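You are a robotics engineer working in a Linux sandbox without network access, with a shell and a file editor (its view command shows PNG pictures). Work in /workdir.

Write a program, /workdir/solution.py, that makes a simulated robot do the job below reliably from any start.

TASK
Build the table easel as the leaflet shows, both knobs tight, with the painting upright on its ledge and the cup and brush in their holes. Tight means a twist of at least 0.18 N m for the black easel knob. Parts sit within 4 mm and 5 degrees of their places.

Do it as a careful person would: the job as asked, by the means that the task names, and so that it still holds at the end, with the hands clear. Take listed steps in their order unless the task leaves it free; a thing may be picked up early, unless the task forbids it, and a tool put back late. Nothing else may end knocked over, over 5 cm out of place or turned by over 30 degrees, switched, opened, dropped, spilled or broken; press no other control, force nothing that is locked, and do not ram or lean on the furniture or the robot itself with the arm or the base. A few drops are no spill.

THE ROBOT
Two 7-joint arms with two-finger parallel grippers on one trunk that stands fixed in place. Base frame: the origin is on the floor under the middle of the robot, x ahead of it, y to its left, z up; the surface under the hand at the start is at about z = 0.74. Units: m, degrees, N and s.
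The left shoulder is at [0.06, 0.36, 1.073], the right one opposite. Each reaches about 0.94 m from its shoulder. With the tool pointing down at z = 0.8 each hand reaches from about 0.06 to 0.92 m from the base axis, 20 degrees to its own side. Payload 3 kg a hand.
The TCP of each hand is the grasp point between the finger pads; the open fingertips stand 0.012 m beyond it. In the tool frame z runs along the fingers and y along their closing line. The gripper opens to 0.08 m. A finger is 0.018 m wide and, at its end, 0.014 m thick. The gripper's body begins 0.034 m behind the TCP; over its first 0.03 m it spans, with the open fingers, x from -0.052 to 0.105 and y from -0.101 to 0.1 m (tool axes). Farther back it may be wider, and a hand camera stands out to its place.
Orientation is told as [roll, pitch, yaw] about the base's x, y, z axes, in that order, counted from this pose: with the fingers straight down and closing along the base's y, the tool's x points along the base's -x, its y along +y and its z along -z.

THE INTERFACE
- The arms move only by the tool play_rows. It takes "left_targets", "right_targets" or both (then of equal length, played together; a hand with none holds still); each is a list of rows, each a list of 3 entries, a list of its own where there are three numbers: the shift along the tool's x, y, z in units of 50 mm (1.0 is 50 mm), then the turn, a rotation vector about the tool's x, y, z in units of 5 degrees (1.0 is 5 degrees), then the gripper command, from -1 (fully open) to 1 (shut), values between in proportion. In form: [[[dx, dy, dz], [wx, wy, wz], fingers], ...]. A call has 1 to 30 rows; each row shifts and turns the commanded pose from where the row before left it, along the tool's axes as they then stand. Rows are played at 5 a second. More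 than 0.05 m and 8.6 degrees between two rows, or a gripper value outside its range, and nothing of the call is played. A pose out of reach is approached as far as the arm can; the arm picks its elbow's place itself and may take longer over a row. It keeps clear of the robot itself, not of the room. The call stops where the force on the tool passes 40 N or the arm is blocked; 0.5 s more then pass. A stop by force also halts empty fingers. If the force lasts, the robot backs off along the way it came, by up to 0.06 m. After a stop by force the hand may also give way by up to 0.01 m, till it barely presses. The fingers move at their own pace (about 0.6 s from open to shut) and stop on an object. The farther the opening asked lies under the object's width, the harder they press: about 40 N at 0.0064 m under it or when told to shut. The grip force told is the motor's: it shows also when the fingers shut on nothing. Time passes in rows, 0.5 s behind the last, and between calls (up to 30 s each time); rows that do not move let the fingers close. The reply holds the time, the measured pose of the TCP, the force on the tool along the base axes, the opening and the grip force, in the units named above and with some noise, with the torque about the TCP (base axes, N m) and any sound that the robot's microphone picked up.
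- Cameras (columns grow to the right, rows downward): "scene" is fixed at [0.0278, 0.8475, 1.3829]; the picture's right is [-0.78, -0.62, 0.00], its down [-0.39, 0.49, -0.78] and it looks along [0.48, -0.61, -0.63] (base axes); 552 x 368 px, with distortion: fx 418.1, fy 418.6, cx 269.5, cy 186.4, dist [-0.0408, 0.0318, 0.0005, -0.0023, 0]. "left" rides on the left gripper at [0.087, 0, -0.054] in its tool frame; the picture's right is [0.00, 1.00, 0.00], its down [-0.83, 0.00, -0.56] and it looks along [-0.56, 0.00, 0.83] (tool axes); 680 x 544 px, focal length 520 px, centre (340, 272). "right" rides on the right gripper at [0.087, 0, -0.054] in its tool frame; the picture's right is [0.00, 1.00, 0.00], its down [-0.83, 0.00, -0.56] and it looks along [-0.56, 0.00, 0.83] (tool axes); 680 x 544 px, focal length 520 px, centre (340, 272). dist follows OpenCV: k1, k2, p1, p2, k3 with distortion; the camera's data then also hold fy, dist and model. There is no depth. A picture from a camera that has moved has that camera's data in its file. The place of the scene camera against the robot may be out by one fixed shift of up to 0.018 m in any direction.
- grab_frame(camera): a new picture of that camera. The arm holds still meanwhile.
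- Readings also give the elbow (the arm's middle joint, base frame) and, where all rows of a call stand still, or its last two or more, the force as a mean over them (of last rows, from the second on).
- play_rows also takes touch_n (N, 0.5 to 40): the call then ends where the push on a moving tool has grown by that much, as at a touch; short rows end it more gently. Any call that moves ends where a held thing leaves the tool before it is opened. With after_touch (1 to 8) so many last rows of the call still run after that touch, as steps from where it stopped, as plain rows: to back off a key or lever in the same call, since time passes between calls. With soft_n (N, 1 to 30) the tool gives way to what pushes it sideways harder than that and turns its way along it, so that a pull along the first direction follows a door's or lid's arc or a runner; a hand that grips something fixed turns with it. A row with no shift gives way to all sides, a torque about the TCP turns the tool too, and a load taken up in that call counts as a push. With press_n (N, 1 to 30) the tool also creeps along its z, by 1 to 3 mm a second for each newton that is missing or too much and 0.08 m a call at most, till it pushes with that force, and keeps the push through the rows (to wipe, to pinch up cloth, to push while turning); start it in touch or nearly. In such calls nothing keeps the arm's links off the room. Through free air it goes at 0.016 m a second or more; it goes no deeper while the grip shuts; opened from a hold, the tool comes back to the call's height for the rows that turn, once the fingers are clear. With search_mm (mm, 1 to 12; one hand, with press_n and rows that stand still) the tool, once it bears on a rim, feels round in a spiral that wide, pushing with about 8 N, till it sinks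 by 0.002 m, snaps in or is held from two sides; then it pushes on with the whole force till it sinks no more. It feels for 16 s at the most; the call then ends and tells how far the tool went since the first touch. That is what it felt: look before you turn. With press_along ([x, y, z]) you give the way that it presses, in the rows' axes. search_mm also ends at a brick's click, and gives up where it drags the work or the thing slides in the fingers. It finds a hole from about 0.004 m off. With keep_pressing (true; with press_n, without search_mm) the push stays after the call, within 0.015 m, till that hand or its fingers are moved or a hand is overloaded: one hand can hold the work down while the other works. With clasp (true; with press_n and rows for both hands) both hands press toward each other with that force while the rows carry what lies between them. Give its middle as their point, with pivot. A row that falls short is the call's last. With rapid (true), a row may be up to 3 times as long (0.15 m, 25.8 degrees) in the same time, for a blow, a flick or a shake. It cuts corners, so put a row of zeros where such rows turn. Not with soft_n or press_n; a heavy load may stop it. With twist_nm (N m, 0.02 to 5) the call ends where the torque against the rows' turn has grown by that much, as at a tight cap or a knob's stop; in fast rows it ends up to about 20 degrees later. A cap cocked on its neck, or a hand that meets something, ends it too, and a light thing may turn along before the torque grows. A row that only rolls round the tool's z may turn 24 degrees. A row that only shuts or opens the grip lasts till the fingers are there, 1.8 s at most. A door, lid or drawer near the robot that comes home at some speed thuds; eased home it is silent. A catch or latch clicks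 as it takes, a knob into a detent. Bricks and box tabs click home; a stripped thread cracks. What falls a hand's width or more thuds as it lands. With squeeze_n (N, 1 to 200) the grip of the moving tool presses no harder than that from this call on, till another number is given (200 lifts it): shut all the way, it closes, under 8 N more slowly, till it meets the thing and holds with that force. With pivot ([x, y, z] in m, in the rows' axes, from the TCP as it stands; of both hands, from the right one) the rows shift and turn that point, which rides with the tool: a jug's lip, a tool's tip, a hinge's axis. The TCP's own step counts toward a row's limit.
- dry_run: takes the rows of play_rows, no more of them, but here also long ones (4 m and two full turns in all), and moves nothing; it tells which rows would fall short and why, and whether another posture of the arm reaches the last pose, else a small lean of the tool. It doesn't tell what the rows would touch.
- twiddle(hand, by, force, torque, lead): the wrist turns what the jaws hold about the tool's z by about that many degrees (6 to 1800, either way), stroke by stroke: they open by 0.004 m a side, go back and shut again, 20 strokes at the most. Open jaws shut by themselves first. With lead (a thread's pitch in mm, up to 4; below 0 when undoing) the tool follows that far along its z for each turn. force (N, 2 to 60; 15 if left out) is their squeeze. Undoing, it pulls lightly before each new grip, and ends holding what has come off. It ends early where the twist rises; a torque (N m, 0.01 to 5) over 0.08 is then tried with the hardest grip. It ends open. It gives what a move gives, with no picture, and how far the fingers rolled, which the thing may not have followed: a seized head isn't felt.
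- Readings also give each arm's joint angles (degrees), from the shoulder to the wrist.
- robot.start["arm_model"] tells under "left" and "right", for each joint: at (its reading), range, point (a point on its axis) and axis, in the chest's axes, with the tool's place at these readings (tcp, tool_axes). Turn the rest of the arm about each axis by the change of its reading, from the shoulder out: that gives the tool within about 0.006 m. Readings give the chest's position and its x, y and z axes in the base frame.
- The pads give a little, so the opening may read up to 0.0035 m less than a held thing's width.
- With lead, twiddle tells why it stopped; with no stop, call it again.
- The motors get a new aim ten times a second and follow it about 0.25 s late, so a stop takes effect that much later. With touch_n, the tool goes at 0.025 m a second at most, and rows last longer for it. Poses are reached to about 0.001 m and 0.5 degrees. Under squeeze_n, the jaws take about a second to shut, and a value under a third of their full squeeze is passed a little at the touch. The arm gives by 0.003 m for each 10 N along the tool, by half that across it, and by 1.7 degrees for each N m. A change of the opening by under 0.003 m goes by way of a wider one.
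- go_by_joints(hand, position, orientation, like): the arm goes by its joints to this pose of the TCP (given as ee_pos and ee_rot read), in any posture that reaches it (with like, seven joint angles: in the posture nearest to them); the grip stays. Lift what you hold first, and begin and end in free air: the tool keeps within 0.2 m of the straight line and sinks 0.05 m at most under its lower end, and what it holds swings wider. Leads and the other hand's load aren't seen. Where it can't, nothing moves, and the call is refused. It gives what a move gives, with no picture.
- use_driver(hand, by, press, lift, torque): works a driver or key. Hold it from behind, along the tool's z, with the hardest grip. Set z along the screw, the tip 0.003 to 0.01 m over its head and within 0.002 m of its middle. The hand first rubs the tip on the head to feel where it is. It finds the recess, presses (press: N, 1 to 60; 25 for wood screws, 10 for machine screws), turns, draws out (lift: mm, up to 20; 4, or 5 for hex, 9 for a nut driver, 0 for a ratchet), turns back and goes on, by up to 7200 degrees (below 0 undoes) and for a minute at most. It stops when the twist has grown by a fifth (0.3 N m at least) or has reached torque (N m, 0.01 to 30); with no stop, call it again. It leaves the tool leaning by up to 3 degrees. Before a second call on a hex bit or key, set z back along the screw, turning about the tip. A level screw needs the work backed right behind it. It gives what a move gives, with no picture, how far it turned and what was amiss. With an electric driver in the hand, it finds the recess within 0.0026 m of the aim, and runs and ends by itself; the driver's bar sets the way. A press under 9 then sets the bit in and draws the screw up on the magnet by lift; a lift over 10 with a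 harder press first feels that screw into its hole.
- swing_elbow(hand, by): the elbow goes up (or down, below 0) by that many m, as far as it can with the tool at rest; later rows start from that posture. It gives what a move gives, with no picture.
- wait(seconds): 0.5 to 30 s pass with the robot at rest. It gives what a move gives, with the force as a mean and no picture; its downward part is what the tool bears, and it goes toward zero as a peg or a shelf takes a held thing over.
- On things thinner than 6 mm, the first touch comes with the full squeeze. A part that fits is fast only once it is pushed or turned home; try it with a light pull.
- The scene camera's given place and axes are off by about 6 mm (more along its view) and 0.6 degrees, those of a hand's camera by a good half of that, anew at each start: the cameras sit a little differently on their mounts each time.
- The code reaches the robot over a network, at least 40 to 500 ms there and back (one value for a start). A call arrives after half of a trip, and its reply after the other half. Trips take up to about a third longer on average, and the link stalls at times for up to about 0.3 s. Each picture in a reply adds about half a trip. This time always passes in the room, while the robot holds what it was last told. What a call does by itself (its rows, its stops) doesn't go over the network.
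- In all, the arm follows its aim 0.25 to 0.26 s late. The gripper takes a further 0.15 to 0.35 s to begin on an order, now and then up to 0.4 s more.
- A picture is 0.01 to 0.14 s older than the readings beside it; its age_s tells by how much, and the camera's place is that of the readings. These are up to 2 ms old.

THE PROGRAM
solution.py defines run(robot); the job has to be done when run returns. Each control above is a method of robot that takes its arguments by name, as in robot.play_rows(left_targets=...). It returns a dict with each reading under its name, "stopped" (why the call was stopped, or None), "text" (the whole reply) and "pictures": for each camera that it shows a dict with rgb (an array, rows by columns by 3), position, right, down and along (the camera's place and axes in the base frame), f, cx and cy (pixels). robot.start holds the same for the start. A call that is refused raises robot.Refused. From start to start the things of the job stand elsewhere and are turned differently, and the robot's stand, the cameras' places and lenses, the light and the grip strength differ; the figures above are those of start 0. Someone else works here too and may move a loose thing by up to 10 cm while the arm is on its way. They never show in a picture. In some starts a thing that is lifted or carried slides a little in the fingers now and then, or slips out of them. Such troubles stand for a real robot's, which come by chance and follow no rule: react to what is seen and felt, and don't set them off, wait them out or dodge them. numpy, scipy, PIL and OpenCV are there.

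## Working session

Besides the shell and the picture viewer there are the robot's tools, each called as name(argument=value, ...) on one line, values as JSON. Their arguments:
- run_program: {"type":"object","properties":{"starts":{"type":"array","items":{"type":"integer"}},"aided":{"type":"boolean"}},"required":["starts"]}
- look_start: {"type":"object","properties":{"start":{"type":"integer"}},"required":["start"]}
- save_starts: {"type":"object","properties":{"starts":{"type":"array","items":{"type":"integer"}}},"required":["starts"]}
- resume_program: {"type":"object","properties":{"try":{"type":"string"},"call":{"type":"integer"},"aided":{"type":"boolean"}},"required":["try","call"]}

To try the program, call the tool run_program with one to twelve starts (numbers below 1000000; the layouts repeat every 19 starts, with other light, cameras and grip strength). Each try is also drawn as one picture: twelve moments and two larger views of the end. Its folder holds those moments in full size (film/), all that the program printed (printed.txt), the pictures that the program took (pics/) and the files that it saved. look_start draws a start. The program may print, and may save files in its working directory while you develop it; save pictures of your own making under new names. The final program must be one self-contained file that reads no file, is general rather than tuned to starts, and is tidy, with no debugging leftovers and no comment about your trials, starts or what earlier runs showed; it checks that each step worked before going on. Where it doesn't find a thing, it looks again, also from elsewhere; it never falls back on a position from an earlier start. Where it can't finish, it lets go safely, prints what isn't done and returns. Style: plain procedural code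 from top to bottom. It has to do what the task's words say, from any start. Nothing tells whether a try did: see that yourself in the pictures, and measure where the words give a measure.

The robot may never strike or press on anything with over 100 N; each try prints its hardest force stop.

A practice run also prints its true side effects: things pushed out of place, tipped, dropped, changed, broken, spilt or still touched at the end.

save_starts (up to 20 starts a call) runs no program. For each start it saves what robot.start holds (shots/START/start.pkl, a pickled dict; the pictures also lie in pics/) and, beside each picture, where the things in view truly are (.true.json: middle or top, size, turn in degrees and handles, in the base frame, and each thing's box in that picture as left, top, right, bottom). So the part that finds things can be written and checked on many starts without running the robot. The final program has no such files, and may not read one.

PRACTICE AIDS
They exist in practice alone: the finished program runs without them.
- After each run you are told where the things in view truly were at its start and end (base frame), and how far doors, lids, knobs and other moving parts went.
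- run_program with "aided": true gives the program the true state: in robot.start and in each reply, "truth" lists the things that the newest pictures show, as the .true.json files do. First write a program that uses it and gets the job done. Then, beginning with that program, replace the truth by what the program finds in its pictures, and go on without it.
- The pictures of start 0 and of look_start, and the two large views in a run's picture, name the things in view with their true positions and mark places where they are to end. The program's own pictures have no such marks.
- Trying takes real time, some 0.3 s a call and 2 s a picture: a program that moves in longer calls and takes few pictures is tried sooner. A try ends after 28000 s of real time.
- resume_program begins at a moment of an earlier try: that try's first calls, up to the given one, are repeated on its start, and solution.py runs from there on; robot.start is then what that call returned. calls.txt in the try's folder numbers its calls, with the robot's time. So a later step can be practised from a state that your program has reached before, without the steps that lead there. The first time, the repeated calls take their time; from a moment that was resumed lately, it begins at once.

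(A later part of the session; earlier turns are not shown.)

View /workdir/runs/041_start10/film.png

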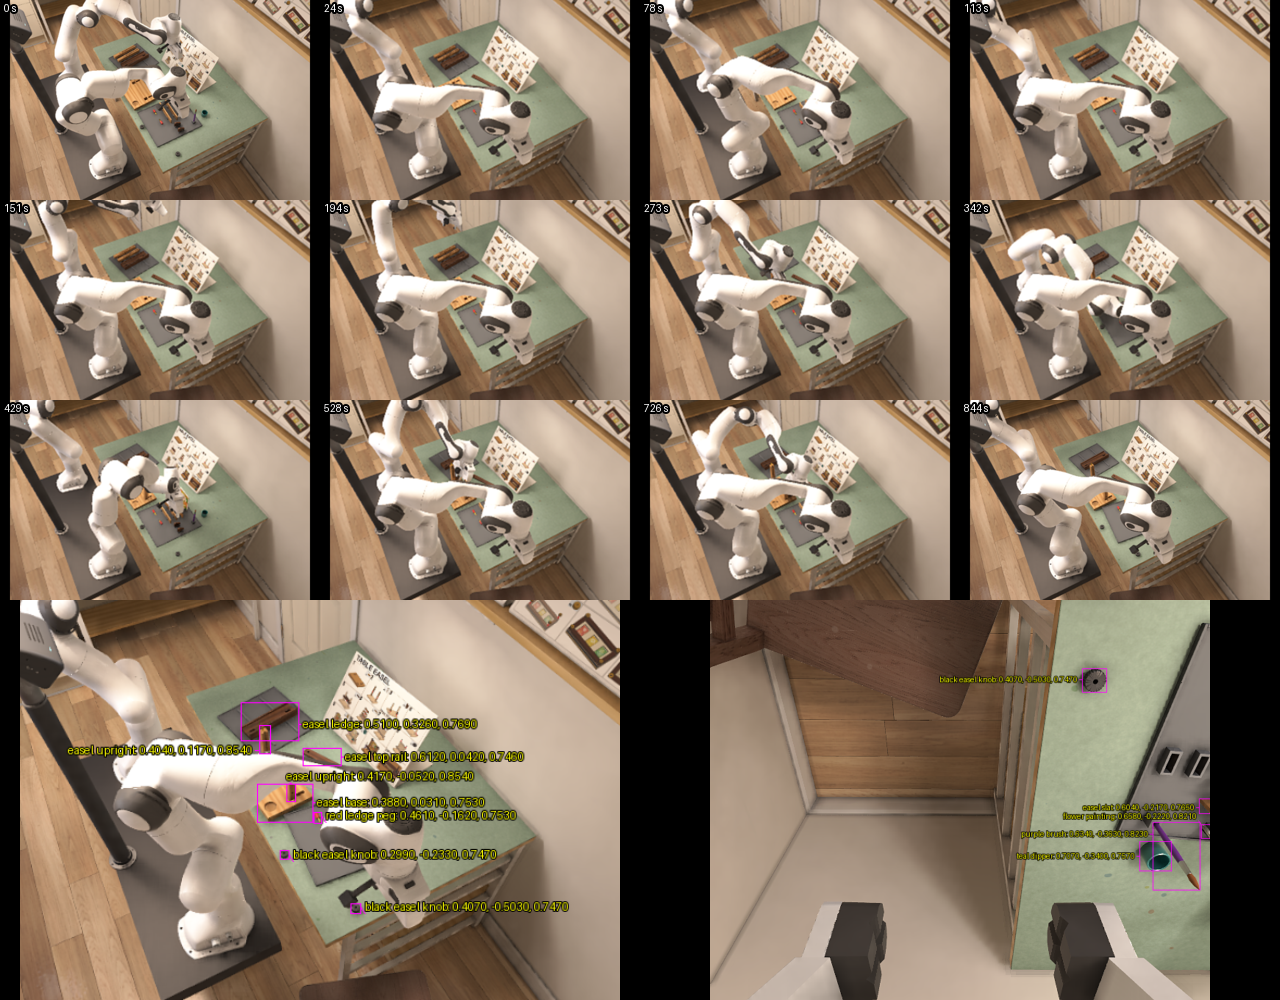

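```bash
cd /workdir; wc -l src/*.py; cat src/10_geometry.py src/15_hand.py src/20_kit.py
```

```text
   164 src/10_geometry.py
    78 src/15_hand.py
    74 src/20_kit.py
   186 src/30_fit.py
    66 src/32_colour.py
   104 src/35_room.py
   223 src/40_motion.py
   144 src/50_find.py
   307 src/60_plan.py
   208 src/70_see.py
   287 src/80_work.py
   163 src/90_run.py
  2004 total
"""Builds the table easel: finds the parts with the hand cameras, then follows the leaflet step by step."""
import itertools

import cv2
import numpy as np
from scipy.spatial import ConvexHull
from scipy.spatial.transform import Rotation

MM = 0.001
X, Y, Z = np.eye(3)
HANDS = ("left", "right")


# ---------------------------------------------------------------- frames

def turn(axis, degrees):
    return Rotation.from_rotvec(np.asarray(axis, float) * np.radians(degrees)).as_matrix()


def frame(position=(0, 0, 0), rotation=None):
    pose = np.eye(4)
    pose[:3, 3] = position
    if rotation is not None:
        pose[:3, :3] = rotation
    return pose


def frame_mm(x, y, z, rotation=None):
    return frame(np.array([x, y, z]) * MM, rotation)


def inverse(pose):
    return frame(-pose[:3, :3].T @ pose[:3, 3], pose[:3, :3].T)


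def apply(pose, points):
    return np.asarray(points) @ pose[:3, :3].T + pose[:3, 3]


def shifted(pose, by):
    return frame(pose[:3, 3] + by, pose[:3, :3])


def unit(vectors):
    return vectors / np.maximum(np.linalg.norm(vectors, axis=-1, keepdims=True), 1e-12)


def turn_between(first, second):
    """Rotation vector (base axes, radians) that takes the first pose's axes to the second's."""
    return Rotation.from_matrix(second[:3, :3] @ first[:3, :3].T).as_rotvec()


def gap(first, second):
    """Distance (m) and angle (degrees) between two poses."""
    return np.linalg.norm(first[:3, 3] - second[:3, 3]), np.degrees(np.linalg.norm(turn_between(first, second)))


def small_move(step):
    return frame(step[:3], Rotation.from_rotvec(step[3:]).as_matrix())


def align(source, target):
    """The shortest rotation that takes one direction to another."""
    axis = np.cross(source, target)
    return turn(unit(axis), np.degrees(np.arctan2(np.linalg.norm(axis), source @ target)))


def yaw_of(direction):
    return np.degrees(np.arctan2(direction[1], direction[0]))


def wrap(degrees):
    return (degrees + 180) % 360 - 180


# ---------------------------------------------------------------- shapes (given in mm, kept in m)

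def solid(corners, edges=None):
    corners = np.asarray(corners, float) * MM
    planes = np.unique(ConvexHull(corners).equations.round(7) + 0.0, axis=0)
    middle = (corners.min(0) + corners.max(0)) / 2
    return {"planes": planes, "corners": corners, "middle": middle,
            "radius": np.linalg.norm(corners - middle, axis=1).max(),
            "edges": [(corners[a], corners[b]) for a, b in edges or []]}


def prism(outline, axis, low, high, sharp=True):
    """A convex outline in the two other axes, drawn out along one axis."""
    n = len(outline)
    corners = [np.insert(np.array(point, float), axis, level) for level in (low, high) for point in outline]
    edges = [(i + k, (i + 1) % n + k) for i in range(n) for k in (0, n)] + [(i, i + n) for i in range(n)]
    return solid(corners, edges if sharp else None)


def box(x0, x1, y0, y1, z0, z1, sharp=True):
    return prism([(x0, y0), (x1, y0), (x1, y1), (x0, y1)], 2, z0, z1, sharp)


def circle(radius, count):
    angles = np.arange(count) * 2 * np.pi / count
    return radius * np.column_stack([np.cos(angles), np.sin(angles)])


def cylinder(radius, z0, z1, x=0.0):
    return prism(circle(radius, 12) + (x, 0), 2, z0, z1, sharp=False)


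def rectangle(x, y, z, width, depth):
    corners = [np.array([x + a * width / 2, y + b * depth / 2, z]) * MM for a, b in ((-1, -1), (1, -1), (1, 1), (-1, 1))]
    return [(corners[i], corners[(i + 1) % 4]) for i in range(4)]


def depth_in(piece, points):
    """Signed distance of points from a convex piece; negative inside."""
    return (points @ piece["planes"][:, :3].T + piece["planes"][:, 3]).max(-1)


def along_line(start, end, spacing):
    count = max(1, int(round(np.linalg.norm(end - start) / spacing)))
    return start + ((np.arange(count) + 0.5) / count)[:, None] * (end - start)


def skin_of(piece, spacing):
    """Points that cover the surface of a convex piece."""
    corners = piece["corners"]
    points = []
    for a, b, c in corners[ConvexHull(corners).simplices]:
        count = int(max(np.linalg.norm(b - a), np.linalg.norm(c - a), np.linalg.norm(c - b)) / spacing * 2) + 1
        i, j = np.nonzero(np.add.outer(np.arange(count + 1), np.arange(count + 1)) <= count)
        points.append(a + np.outer(i / count, b - a) + np.outer(j / count, c - a))
    points = np.vstack([corners] + points)
    first = np.unique(np.round(points / spacing).astype(int), axis=0, return_index=True)[1]
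    return points[np.union1d(first, np.arange(len(corners)))]


def shape(solids, lines=(), rings=(), rods=(), spacing=2.0):
    """A part's model: convex pieces, and points on the edges that a camera can see.

    rings are (centre, axis, radius); rods are (z0, z1, radius0, radius1, x) along the part's z.
    """
    spacing *= MM
    points, tangents = [np.zeros((0, 3))], [np.zeros((0, 3))]
    for start, end in [edge for piece in solids for edge in piece["edges"]]:
        run, tangent = along_line(start, end, spacing), unit(end - start)
        around = circle(0.2 * MM, 16) @ turn(Z, 7)[:2, :2] @ align(Z, tangent)[:, :2].T if tangent[2] > -0.99 else \
            circle(0.2 * MM, 16) @ turn(Z, 7)[:2, :2] @ np.eye(3)[:2]
        filled = np.min([depth_in(piece, run[:, None] + around) for piece in solids], axis=0) < 0
        run = run[~np.isin(filled.sum(1), (8, 16))]
        points.append(run)
        tangents.append(np.tile(tangent, (len(run), 1)))
    for start, end in lines:
        points.append(along_line(start, end, min(spacing, 2 * MM)))
        tangents.append(np.tile(unit(end - start), (len(points[-1]), 1)))
    for centre, axis, radius in rings:
        spokes = circle(1, max(12, int(2 * np.pi * radius / 1.5))) @ align(Z, axis)[:, :2].T
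        points.append((np.array(centre) + radius * spokes) * MM)
        tangents.append(np.cross(axis, spokes))
    flanks = [along_line(np.array([x, 0, z0, r0]) * MM, np.array([x, 0, z1, r1]) * MM, 1.5 * MM) for z0, z1, r0, r1, x in rods]
    corners = np.vstack([piece["corners"] for piece in solids])
    return {"solids": solids, "points": np.vstack(points), "tangents": np.vstack(tangents),
            "flanks": np.vstack([np.zeros((0, 4))] + flanks), "corners": corners,
            "middle": (corners.min(0) + corners.max(0)) / 2,
            "skin": np.vstack([skin_of(piece, 6 * MM) for piece in solids])}



# ---------------------------------------------------------------- the robot's own shape (tool frame) and reach

DOWN = np.diag([-1.0, 1.0, -1.0])
FINGER = [box(-9, 9, 0, 14, -14, 12), prism([(1, -14), (14, -14), (26, -30), (26, -36), (1, -36)], 0, -10.5, 10.5)]
PALM = [prism([(-20, -34), (20, -34), (31, -75), (31, -105), (-31, -105), (-31, -75)], 1, -102, 102),
        box(-52, -20, -16, 16, -90, -45),
        prism([(28, -98), (80, -60), (99, -50), (112, -72), (95, -90), (28, -114)], 1, -17, 17),
        cylinder(46, -215, -105)]
FINGER_SKIN = np.vstack([skin_of(piece, 5 * MM) for piece in FINGER])
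PALM_SKIN = np.vstack([skin_of(piece, 9 * MM) for piece in PALM])
LINK = [cylinder(65, -40, 400)]
LINK_RADIUS = 0.062
ARM_SPACING = np.r_[0.205, 0.195, [0.18] * 19]
EASY_POSTURE = np.array([0, -10, 0, 110, 0, 70, -45.0])
COMFORT = [(-110, -75, -70, 34, -100, 0, -360), (110, 100, 70, 170, 100, 180, 360)]

state = {}


def finger_poses(width):
    return [frame(rotation=turn(Z, angle)) @ frame((0, width / 2, 0)) for angle in (0, 180)]


def arm_chain(hand, angles):
    """For rows of joint angles: a point on each joint's axis, the axes, and the tool's poses."""
    model = state["arm"][hand]
    rotation, shift = np.tile(np.eye(3), (len(angles), 1, 1)), np.zeros((len(angles), 3))
    points, axes = [], []
    for joint in range(7):
        points.append(rotation @ model["point"][joint] + shift)
        axes.append(rotation @ model["axis"][joint])
        step = Rotation.from_rotvec(axes[-1] * np.radians(angles[:, joint] - model["at"][joint])[:, None]).as_matrix()
        rotation, shift = step @ rotation, np.einsum("nij,nj->ni", step, shift - points[-1]) + points[-1]
    poses = np.tile(np.eye(4), (len(angles), 1, 1))
    poses[:, :3, :3], poses[:, :3, 3] = rotation, shift
    return np.stack(points, 1), np.stack(axes, 1), poses @ model["tool"]


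def wrist_roll(hand, poses):
    """The tool's spin about the vertical, counted within the wrist's range, and the last joint's angle for it."""
    quaternion = Rotation.from_matrix(poses[..., :3, :3] @ DOWN).as_quat()
    spin = np.degrees(2 * np.arctan2(quaternion[..., 2], quaternion[..., 3]))
    bearing = yaw_of((poses[..., :3, 3] - state["arm"][hand]["point"][0]).T)
    side = 1 if hand == "left" else -1
    roll = wrap(side * (spin - bearing) - EASY_POSTURE[6]) + EASY_POSTURE[6]
    return bearing + side * roll, roll


def postures(hand, poses):
    """For tool poses: the joints' points, how many degrees the joints have to spare (below zero: out of reach), and their angles."""
    low, high = state["arm"][hand]["range"].T
    angles = np.tile(EASY_POSTURE, (len(poses), 1))
    angles[:, 6] = wrist_roll(hand, poses)[1]
    for round_number in range(24):
        points, axes, tools = arm_chain(hand, angles)
        twist = Rotation.from_matrix(poses[:, :3, :3] @ tools[:, :3, :3].transpose(0, 2, 1)).as_rotvec()
        miss = np.hstack([poses[:, :3, 3] - tools[:, :3, 3], 0.3 * twist])
        rates = np.concatenate([np.cross(axes, tools[:, None, :3, 3] - points), 0.3 * axes], axis=2)
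        pull = np.radians(EASY_POSTURE - angles) * (1, 1, 1, 1, 1, 1, 0) * (0.3 if round_number < 16 else 0)
        wanted = miss - np.einsum("njk,nj->nk", rates, pull)
        normal = rates.transpose(0, 2, 1) @ rates + 4e-4 * np.eye(6)
        change = pull + (rates @ np.linalg.solve(normal, wanted[..., None]))[..., 0]
        angles = angles + np.degrees(change / np.maximum(1, np.abs(change).max(1, keepdims=True) / 0.35))
    spare = np.minimum(angles - np.maximum(low, COMFORT[0]), np.minimum(high, COMFORT[1]) - angles).min(1)
    return points, np.where(np.linalg.norm(miss, axis=1) < MM, spare, -90), angles


def spine_points(points, poses):
    """Points along the arm from its shoulder to the TCP, from the joints' points and the tool's poses."""
    knots = [points[:, 0], points[:, 3], points[:, 4], poses[:, :3, 3] - 0.21 * poses[:, :3, 2], poses[:, :3, 3]]
    runs = [a + share * (b - a) for a, b, count in zip(knots, knots[1:], (5, 9, 2, 4)) for share in np.arange(count) / count]
    return np.stack(runs + knots[-1:], 1)


def parked(hand):
    return frame((0.34, 0.68 if hand == "left" else -0.68, 1.2), DOWN)

# ---------------------------------------------------------------- the kit
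# Axes of every part as it sits in the easel: x to the right, y to the back, z up.

def tray(width, depth, holders):
    """An open tray; holders are (x, y, width, depth, height)."""
    x, y = width / 2, depth / 2
    rims = [box(-x, x, -y, 4 - y, 0, 10), box(-x, x, y - 4, y, 0, 10), box(-x, 4 - x, -y, y, 0, 10), box(x - 4, x, -y, y, 0, 10)]
    blocks = [box(u - w / 2, u + w / 2, v - d / 2, v + d / 2, 6, 6 + h) for u, v, w, d, h in holders]
    return shape([box(-x, x, -y, y, 0, 6)] + rims + blocks, spacing=5)


SHAPES = {
    "small_tray": tray(290, 330, [(x, y, 16, 16, 12) for x in (-85, -5) for y in (-5, 40, 85)] + [(x, 135, 14, 14, 20) for x in (-77, -13)]
                       + [(x, 20, 19, 38, 11) for x in (70, 115)] + [(100, 125, 17, 17, 20)] + [(x, -61, 14, 19, 3) for x in (-96, 6)]),
    "long_tray": tray(290, 280, [(0, y, 240, 8, 6) for y in (-55, 55)]),
    "leaflet": shape([box(-218, 218, 0, 30, -1, 0, sharp=False), prism([(0, 0), (200, 0), (165, 300)], 0, -218, 218)], spacing=8),
    "base": shape([box(-118, 118, -88, 88, 0, 26)],
                  lines=[edge for x in (-85, 85) for edge in rectangle(x, 22, 26, 20.8, 24.8) + rectangle(x, 57, 26, 11, 31)],
                  rings=[((-95, -62, 26), Z, 4.35), ((80, -58, 26), Z, 20.8)], spacing=4),
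    "upright": shape([box(-10, 4, -12, 12, 0, 198), box(4, 10, -12, 12, 0, 73), box(4, 10, -12, -3.65, 73, 198),
                      box(4, 10, 3.65, 12, 73, 198), cylinder(2.6, 198, 217, -2)],
                     rings=[((x, 0, 56), X, 3.4) for x in (-10, 10)], rods=[(199, 215, 2.6, 2.6, -2)], spacing=2.5),
    "brace": shape([prism([(0, 0), (45, 0), (45, 8), (11, 33), (0, 33)], 0, -5, 5), box(-5, 5, 7.5, 37.5, -14, 0)], spacing=1.5),
    "peg": shape([cylinder(7, -22, 0), cylinder(3, 0, 20)], rings=[((0, 0, -22), Z, 6.5), ((0, 0, 0), Z, 6.8), ((0, 0, 20), Z, 2.2)],
                 rods=[(-20, -1, 7, 7, 0), (1, 18.5, 3, 3, 0)]),
    "ledge": shape([box(-112, 112, -46, -13, 0, 13), box(-74, 74, -13, 13, 0, 13), box(-112, -96, -13, 13, 0, 13),
                    box(96, 112, -13, 13, 0, 13), box(-112, 112, 13, 21, 0, 34), box(-112, 112, -46, -40, 13, 21)], spacing=3),
    "slat": shape([box(-80, 80, -3, 3, 0, 39)], spacing=2.5),
    "rail": shape([box(-104, 104, -14, 14, 0, 12)], rings=[((x, 0, z), Z, 4) for x in (-87, 87) for z in (0, 12)], spacing=2.5),
    "stud": shape([cylinder(2.6, 198, 217, -2)], rings=[((-2, 0, 217), Z, 2)], rods=[(199, 216, 2.6, 2.6, -2)] * 2),
    "knob": shape([cylinder(13.5, 3.3, 14), cylinder(8.5, 0, 3.3)], rods=[(4, 12.5, 13.7, 13.7, 0), (0.3, 3, 8.5, 8.5, 0)],
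                  rings=[((0, 0, z), Z, r) for z, r in ((14, 12.9), (14, 3), (3.3, 13.4), (0, 8.5), (0, 3))]),
    "painting": shape([box(-52.5, 52.5, -2, 2, 0, 150)], spacing=2.5),
    "cup": shape([cylinder(20, 0, 34)], rings=[((0, 0, 0), Z, 20), ((0, 0, 34), Z, 20), ((0, 0, 34), Z, 17)], rods=[(1, 33, 20, 20, 0)]),
    "brush": shape([cylinder(4, 0, 154)], rods=[(0, 130, 4, 4, 0)]),
}


HOLES = [(-85, 22, 17), (85, 22, 17), (-85, 57, 17), (85, 57, 17), (-95, -62, 6), (80, -58, 23)]
MORTISE = 20
FOOT = 26 - MORTISE
PEG_LEVEL = FOOT + 56
SHELF = PEG_LEVEL + 7 + 13
TOP = FOOT + 198
ENDS = np.array([(-87, 0, 0), (87, 0, 0)]) * MM


def place(pose, entry, on=(), way=-Z, drop=0, hover=None, tips=0):
    """A part's place on the base: its pose, how far before that it enters, the uprights that guide it, which way
    it goes in, how far it may slide by itself, where it waits first, and how far it tips forward when let go."""
    return {"pose": pose, "entry": entry * MM, "on": ["upright " + side for side in on], "way": way, "drop": drop * MM,
            "hover": (-12 * way if hover is None else np.array(hover)) * MM, "tips": frame(rotation=turn(X, tips))}


# The leaflet's steps, in their order.
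PLACES = {
    "upright left": place(frame_mm(-85, 22, FOOT), MORTISE),
    "upright right": place(frame_mm(85, 22, FOOT, turn(Z, 180)), MORTISE),
    "brace left": place(frame_mm(-85, 34.5, 26), 14, hover=(0, 5, 10)),
    "brace right": place(frame_mm(85, 34.5, 26), 14, hover=(0, 5, 10)),
    "peg left": place(frame_mm(-95, 22, PEG_LEVEL, turn(Y, 90)), 20, ["left"], X),
    "peg right": place(frame_mm(95, 22, PEG_LEVEL, turn(Y, -90)), 20, ["right"], -X),
    "ledge placed": place(frame_mm(0, 22, SHELF - 13), TOP - SHELF + 13, HANDS, drop=42, hover=(0, 0, 31), tips=3),
    "slat low": place(frame_mm(0, 22, SHELF), TOP - SHELF, HANDS, drop=42),
    "slat middle": place(frame_mm(0, 22, SHELF + 39), TOP - SHELF - 39, HANDS, drop=54),
    "slat high": place(frame_mm(0, 22, SHELF + 78), TOP - SHELF - 78, HANDS, drop=12),
    "rail placed": place(frame_mm(0, 22, TOP), 19, HANDS),
    "knob left": place(frame_mm(-87, 22, TOP + 12), 7, ["left"], hover=(0, 0, 18)),
    "knob right": place(frame_mm(87, 22, TOP + 12), 7, ["right"], hover=(0, 0, 18)),
    "painting placed": place(frame_mm(0, -14, SHELF - 2, turn(X, -4)), 9, tips=-5),
    "brush placed": place(frame_mm(-95, -62, 6), 20),
    "cup placed": place(frame_mm(80, -58, 16), 10),
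}
```

```bash
cd /workdir; cat src/80_work.py
```

```text
# ---------------------------------------------------------------- handling the parts

def pick(hand, name, grip, station):
    """Grips a part and lifts it; where the fingertips have to go near to the ground, they feel for it first."""
    _, at, width, _ = station
    set_grip(hand, width)
    travel(hand, shifted(at, 0.04 * Z))
    settle(hand, shifted(at, 0.04 * Z), MM)
    pose, quality = refined(kind_of(name), state["poses"][name], [look(hand)], spread_of(1.5, 1.5), parts_now([name]))
    print("    last look %.2f" % quality, (apply(pose, SHAPES[kind_of(name)]["middle"]) - apply(state["poses"][name], SHAPES[kind_of(name)]["middle"])) / MM)  #DBG
    expect(name, quality > 0.4)
    if nudge(hand, -0.034 * Z, 0.004, touch_n=5):
        nudge(hand, 0.05 * Z, 0.008)
        expect(name, False)
    depths = np.arange(0, 6, 0.25) * MM
    blocked = finger_room(np.array([shifted(at, -depth * Z) for depth in depths]), width, bodies_of(parts_now([name]))) < 0
    spare = depths[blocked.argmax()]
    if feel(hand, (at[2, 3] - tool(hand)[2, 3] - blocked.any() * (spare + 3 * MM)) * Z, 3):
        at = shifted(at, np.clip(tool(hand)[2, 3] + max(spare, MM) - at[2, 3], -3 * MM, 3 * MM) * Z)
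    settle(hand, at, 0.8 * MM)
    set_grip(hand, 0)
    print("    pick", name, "width %.1f" % (opening(hand) / MM), p6(inverse(at) @ tool(hand)), "dz %.1f" % ((at - station[1])[2, 3] / MM), spare / MM)  #DBG
    if not -3.5 * MM < opening(hand) - grip["width"] < 2.5 * MM:
        set_grip(hand, width)
        nudge(hand, 0.05 * Z, 0.008)
        expect(name, False)
    state["bite"][hand] = opening(hand)
    held = inverse(tool(hand)) @ shifted(state["poses"].pop(name), (at - station[1])[:3, 3])
    held = held if gap(held, inverse(grip["tool"]))[1] < 8 else inverse(grip["tool"])
    state["held"][hand] = name, shifted(held, -Y * (held @ grip["tool"])[1, 3])
    nudge(hand, 0.04 * Z, 0.008)


def release(hand, name, width, out):
    """Lets go of the part, which is known by this name from now on, and draws back."""
    state["poses"][name] = tool(hand) @ state["held"].pop(hand)[1]
    set_grip(hand, width)
    nudge(hand, out, 0.01)


def put_down(hand, spot, station):
    name, grip = state["held"][hand]
    at = nearest_spin(name, spot, station[1] @ grip) @ inverse(grip)
    travel(hand, shifted(at, 0.02 * Z))
    settle(hand, shifted(at, 0.02 * Z), MM)
    nudge(hand, -0.014 * Z, 0.004, touch_n=3) or feel(hand, -0.012 * Z, 2, 0.6 * MM)
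    print("    put_down", name, p6(inverse(at) @ tool(hand)))  #DBG
    release(hand, name, station[2], 0.05 * Z)
    state["poses"][name] = set_level(name, state["poses"][name])
    state["poses"][name][2, 3] = spot[2, 3]


def set_aside(hand):
    """Lays the part in a hand down in a free spot."""
    name, grip = state["held"][hand][0], grip_now(hand)
    attitudes = [lying["rotation"] for lying in RESTS[kind_of(name)][:kind_of(name) not in ("brush", "painting")]] + FALLEN[kind_of(name)]
    for attitude in attitudes:
        options = [(stations(kind_of(name), spot, [grip], bodies_of(parts_now([name])), Z, [0.024])[hand][0], spot) for spot in resting_spots(name, attitude, True)]
        station, spot = min(options, key=lambda option: option[0][0], default=((np.inf,), None))
        if np.isfinite(station[0]):
            return put_down(hand, spot, station)
    nudge(hand, (state["table"] - tool(hand)[2, 3]) * Z, 0.004, touch_n=3)
    release(hand, name, min(0.08, opening(hand) + 0.02), 0.05 * Z)
    state["missing"].add(name)


def push_base(hand, start, shift):
    """Slides the base with two open fingers, and looks where it has got to."""
    way = unit(shift)
    park(other(hand))
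    set_grip(hand, 0.08)
    travel(hand, shifted(start, 0.04 * Z - 0.008 * way))
    settle(hand, shifted(start, 0.04 * Z - 0.008 * way), MM)
    landed = nudge(hand, -0.04 * Z, 0.004, touch_n=5)
    if not landed:
        nudge(hand, shift + 0.008 * way, 0.004, touch_n=15)
        status("pushed", hand)  #DBG
        shift = way * max(0, way @ (tool(hand) - start)[:3, 3])
        state["poses"].update({name: shifted(state["poses"][name], shift) for name in easel_names()})
        nudge(hand, -0.006 * way, 0.003)
    nudge(hand, 0.05 * Z, 0.01)
    expect("base", not landed)
    middle = apply(state["poses"]["base"], SHAPES["base"]["middle"])
    anchor(views_round(middle), frame(middle), None)


def nearest_spin(name, pose, now):
    """Of the poses that are the same for a symmetric part, the one nearest to another."""
    count = SPINS.get(kind_of(name), 1)
    angle = yaw_of(pose[:3, :3].T @ now[:3, 0])
    return pose @ frame(rotation=turn(Z, angle if count > 2 else 180 * round(angle / 180) * (count - 1)))


def guide_moves(goal):
    """For each upright that guides a part, the move from its place on the base to where it stands."""
    return [state["poses"][guide] @ inverse(PLACES[guide]["pose"]) for guide in PLACES[goal]["on"]] or [state["poses"]["base"]]


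def gate_of(goal):
    """The pose at which a part enters its place, as its guides stand, and the way in."""
    place, moves = PLACES[goal], guide_moves(goal)
    gate = shifted(place["pose"], -place["way"] * place["entry"])
    if len(moves) == 1:
        return moves[0] @ gate, moves[0][:3, :3] @ place["way"]
    ends = [apply(move @ gate, end) for move, end in zip(moves, ENDS)]
    return frame(np.mean(ends, axis=0), turn(Z, yaw_of(ends[1] - ends[0]))), -Z


def mouths_of(goal):
    """The poses from which a part enters. One that spans both uprights goes in aslant, one end after the other;
    the first end then draws its upright along."""
    (gate, way), moves = gate_of(goal), guide_moves(goal)
    if len(moves) == 1:
        return [gate]
    aslant, nominal = gate @ frame(rotation=turn(Y, -2.4)), shifted(PLACES[goal]["pose"], PLACES[goal]["entry"] * Z)
    shifts = [apply(move @ nominal, end) - apply(aslant, end) for move, end in zip(moves, ENDS)]
    return [shifted(aslant, shift - (kind_of(goal) == "slat") * gate[:3, 0] * (gate[:3, 0] @ shift)) for shift in shifts]


def hold_at(hand, goal, pose, within=0.45 * MM):
    """Brings the part in a hand to a pose close by, minding most the end that goes in first."""
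    grip = state["held"][hand][1]
    settle(hand, nearest_spin(goal, pose, load_pose(hand)) @ inverse(grip), within, apply(grip, lead_points(goal)))


def bring(hand, goal, station):
    """Carries the part to just before its place and measures how it sits in the hand."""
    grip, (gate, way) = state["held"][hand][1], gate_of(goal)
    gate = nearest_spin(goal, gate, station[1] @ grip) @ inverse(grip)
    travel(hand, shifted(gate, state["poses"]["base"][:3, :3] @ PLACES[goal]["hover"]))
    (measure_knob if kind_of(goal) == "knob" else measure_load)(hand, goal)
    park(other(hand))


KNOB_TWIST, PITCH, STROKE, KNOB_STROKES = 0.35, 1.2 * MM, 270, 7
HOPS = np.array([(0, 0), (0, 0), (0.7, 0), (-0.7, 0), (0, 0.7), (0, -0.7)]) * MM


def depth_of(hand, goal):
    gate, way = gate_of(goal)
    return (load_pose(hand)[:3, 3] - gate[:3, 3]) @ way


def draw_together(hand, goal, mouth):
    """The ledge's weight spreads the uprights: the rail, on one stud, pushes them along until they resist.
    Returns the pose at which its other hole is then over the other stud."""
    along = state["poses"]["base"][:3, 0]
    hold_at(hand, goal, shifted(mouth, 2 * MM * Z), 0.8 * MM)
    feel(hand, 0.013 * along, 2)
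    status("drawn", hand)  #DBG
    return shifted(mouth, along * ((load_pose(hand) - mouth)[:3, 3] @ along - 2.5 * MM))


def enter(hand, goal):
    """Feels the part into its place, with small hops where it lands on the rim; tells whether it went in."""
    way = gate_of(goal)[1]
    across = state["poses"]["base"][:3, :3] @ align(-Z, PLACES[goal]["way"])[:, :2]
    for end, mouth in enumerate(mouths_of(goal)):
        if end and kind_of(goal) == "rail":
            mouth = draw_together(hand, goal, mouth)
        for hop in HOPS:
            hold_at(hand, goal, shifted(mouth, across @ hop - way * 2 * MM))
            feel(hand, way * 7.5 * MM, 1.5)
            status("hop %s" % (hop / MM), hand)  #DBG
            if (load_pose(hand) - mouth)[:3, 3] @ way > 3 * MM:
                break
            nudge(hand, -way * 2.5 * MM, 2 * MM)
        else:
            nudge(hand, -way * 0.012, 3 * MM)
            return False
    return True


def slide_home(hand, goal, short):
    """Slides the entered part on, to its place or to short of it; returns how far it still has to go."""
    gate, way = gate_of(goal)
    left = lambda: PLACES[goal]["entry"] - depth_of(hand, goal)
    if kind_of(goal) == "rail":
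        gate = shifted(state["poses"]["base"] @ PLACES[goal]["pose"], -way * PLACES[goal]["entry"])
    if len(PLACES[goal]["on"]) == 2:
        hold_at(hand, goal, shifted(gate, way * depth_of(hand, goal)), 0.8 * MM)
    if left() > short + 5 * MM:
        nudge(hand, way * (left() - short - 4 * MM), 2.5 * MM, touch_n=4)
        if PLACES[goal]["entry"] > 0.03:
            hold_at(hand, goal, shifted(gate, way * depth_of(hand, goal)), 0.8 * MM)
        status("slide", hand)  #DBG
    feel(hand, way * (left() - short + 3 * MM * (short == 0)), 4)
    status("home", hand)  #DBG
    return left()


def weight_on(hand):
    return -call("wait", seconds=1.0)[hand + "_mean force"][2]


def catch_thread(hand, goal):
    """Sets the knob on its stud; tells whether a light pull shows that the thread has caught."""
    gate, free = gate_of(goal)[0], weight_on(hand)
    for hop in HOPS[1:]:
        hold_at(hand, goal, shifted(gate, 2.3 * tool(hand)[:3, :2] @ hop + 3 * MM * Z), 0.6 * MM)
        feel(hand, -7 * MM * Z, 2)
        status("stud %s" % (hop / MM), hand)  #DBG
        nudge(hand, 3.5 * MM * Z, MM)
        if weight_on(hand) > free + 0.7:
            feel(hand, -5 * MM * Z, 3)
            return True
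    nudge(hand, 0.008 * Z)
    return False


def rolled(hand, degrees):
    """Poses that roll the tool about its own axis."""
    count = int(abs(degrees) / 23) + 1
    return [state["aim"][hand] @ frame(rotation=turn(Z, degrees * (k + 1) / count)) for k in range(count)]


def run_down(hand):
    """Runs the caught knob down most of its thread, in long strokes with a light grip."""
    sense = np.sign(arm_chain(hand, joints(hand)[None])[1][0, 6] @ tool(hand)[:3, 2])
    for _ in range(KNOB_STROKES):
        back = rolled(hand, sense * (EASY_POSTURE[6] - joints(hand)[6]) - STROKE / 2)
        if set_grip(hand, 0.036, back + [shifted(back[-1], -PITCH * STROKE / 360 * Z)]) or set_grip(hand, 0.0245, rolled(hand, STROKE)):
            raise RuntimeError("the hand was stopped while it turned the knob")
        status("stroke %s %s" % (joints(hand)[6], tz("knob")), hand)  #DBG
    set_grip(hand, 0.036, rolled(hand, -STROKE / 2))


def tighten(hand):
    """Turns the knob on until a new grip no longer moves it before the twist has risen; tells whether it is tight."""
    for _ in range(8):
        reply = call("twiddle", hand=hand, by=1800, lead=PITCH / MM, torque=KNOB_TWIST, force=40)
        state["aim"][hand] = tool(hand)
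        status("twiddle %s %s" % (reply["fingers rolled"], reply["stopped"]), hand)  #DBG
        if "torque asked for" in (reply["stopped"] or "") and abs(reply["fingers rolled"]) < 20:
            return True
    return False


def fit_knob(hand, goal, station):
    bring(hand, goal, station)
    if not catch_thread(hand, goal):
        raise RuntimeError("the knob does not catch on its stud")
    centre = load_pose(hand)[:3, 3]
    release(hand, goal, 0.042, 0 * Z)
    settle(hand, posed(centre + 0.016 * Z, spin_and_lean(tool(hand))[0]), MM)
    checkpoint("caught")  #DBG
    run_down(hand)
    tight = tighten(hand)
    set_grip(hand, 0.045)
    nudge(hand, 0.03 * Z, 0.01)
    state["poses"][goal] = guide_moves(goal)[0] @ PLACES[goal]["pose"]
    if not tight:
        raise RuntimeError("the knob does not get tight")


def fit_part(hand, goal, station):
    bring(hand, goal, station)
    if not enter(hand, goal):
        raise RuntimeError(f"the {kind_of(goal)} does not go in")
    slide_home(hand, goal, station[3])
    way = gate_of(goal)[1]
    release(hand, goal, station[2], -way * (PLACES[goal]["entry"] - station[3] + 0.012))
    state["poses"][goal] = shifted(state["poses"][goal], way * station[3]) @ PLACES[goal]["tips"]


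def misfit(goal):
    """How far (m) and by what angle (degrees) a part is seen to be off its place."""
    pose, model = state["poses"][goal], SHAPES[kind_of(goal)]
    wanted = nearest_spin(goal, state["poses"]["base"] @ PLACES[goal]["pose"] @ PLACES[goal]["tips"], pose)
    return np.linalg.norm(apply(pose, model["middle"]) - apply(wanted, model["middle"])), gap(pose, wanted)[1]


def check_seat(hand, goal):
    """Looks whether a part sits in its place; if not, it counts as loose again."""
    views = easel_views(hand, goal, goal, state["poses"][goal], 0.8 * MM)
    quality = refit(goal, views, spread_of(1.5, 1.5))
    note_fit(views)  #DBG
    true_state(goal)  #DBG
    distance, angle = misfit(goal)
    print("    seat %.1f mm %.1f deg" % (distance / MM, angle))  #DBG
    if quality < 0.45 or distance > 5 * MM or angle > 6:
        state["poses"][goal + " astray"] = state["poses"].pop(goal)
        expect(goal + " astray", quality > 0.7)
        raise RuntimeError(f"the {kind_of(goal)} does not sit in its place")
    state["poses"][goal][2, 3] = (state["poses"]["base"] @ PLACES[goal]["pose"])[2, 3]
```

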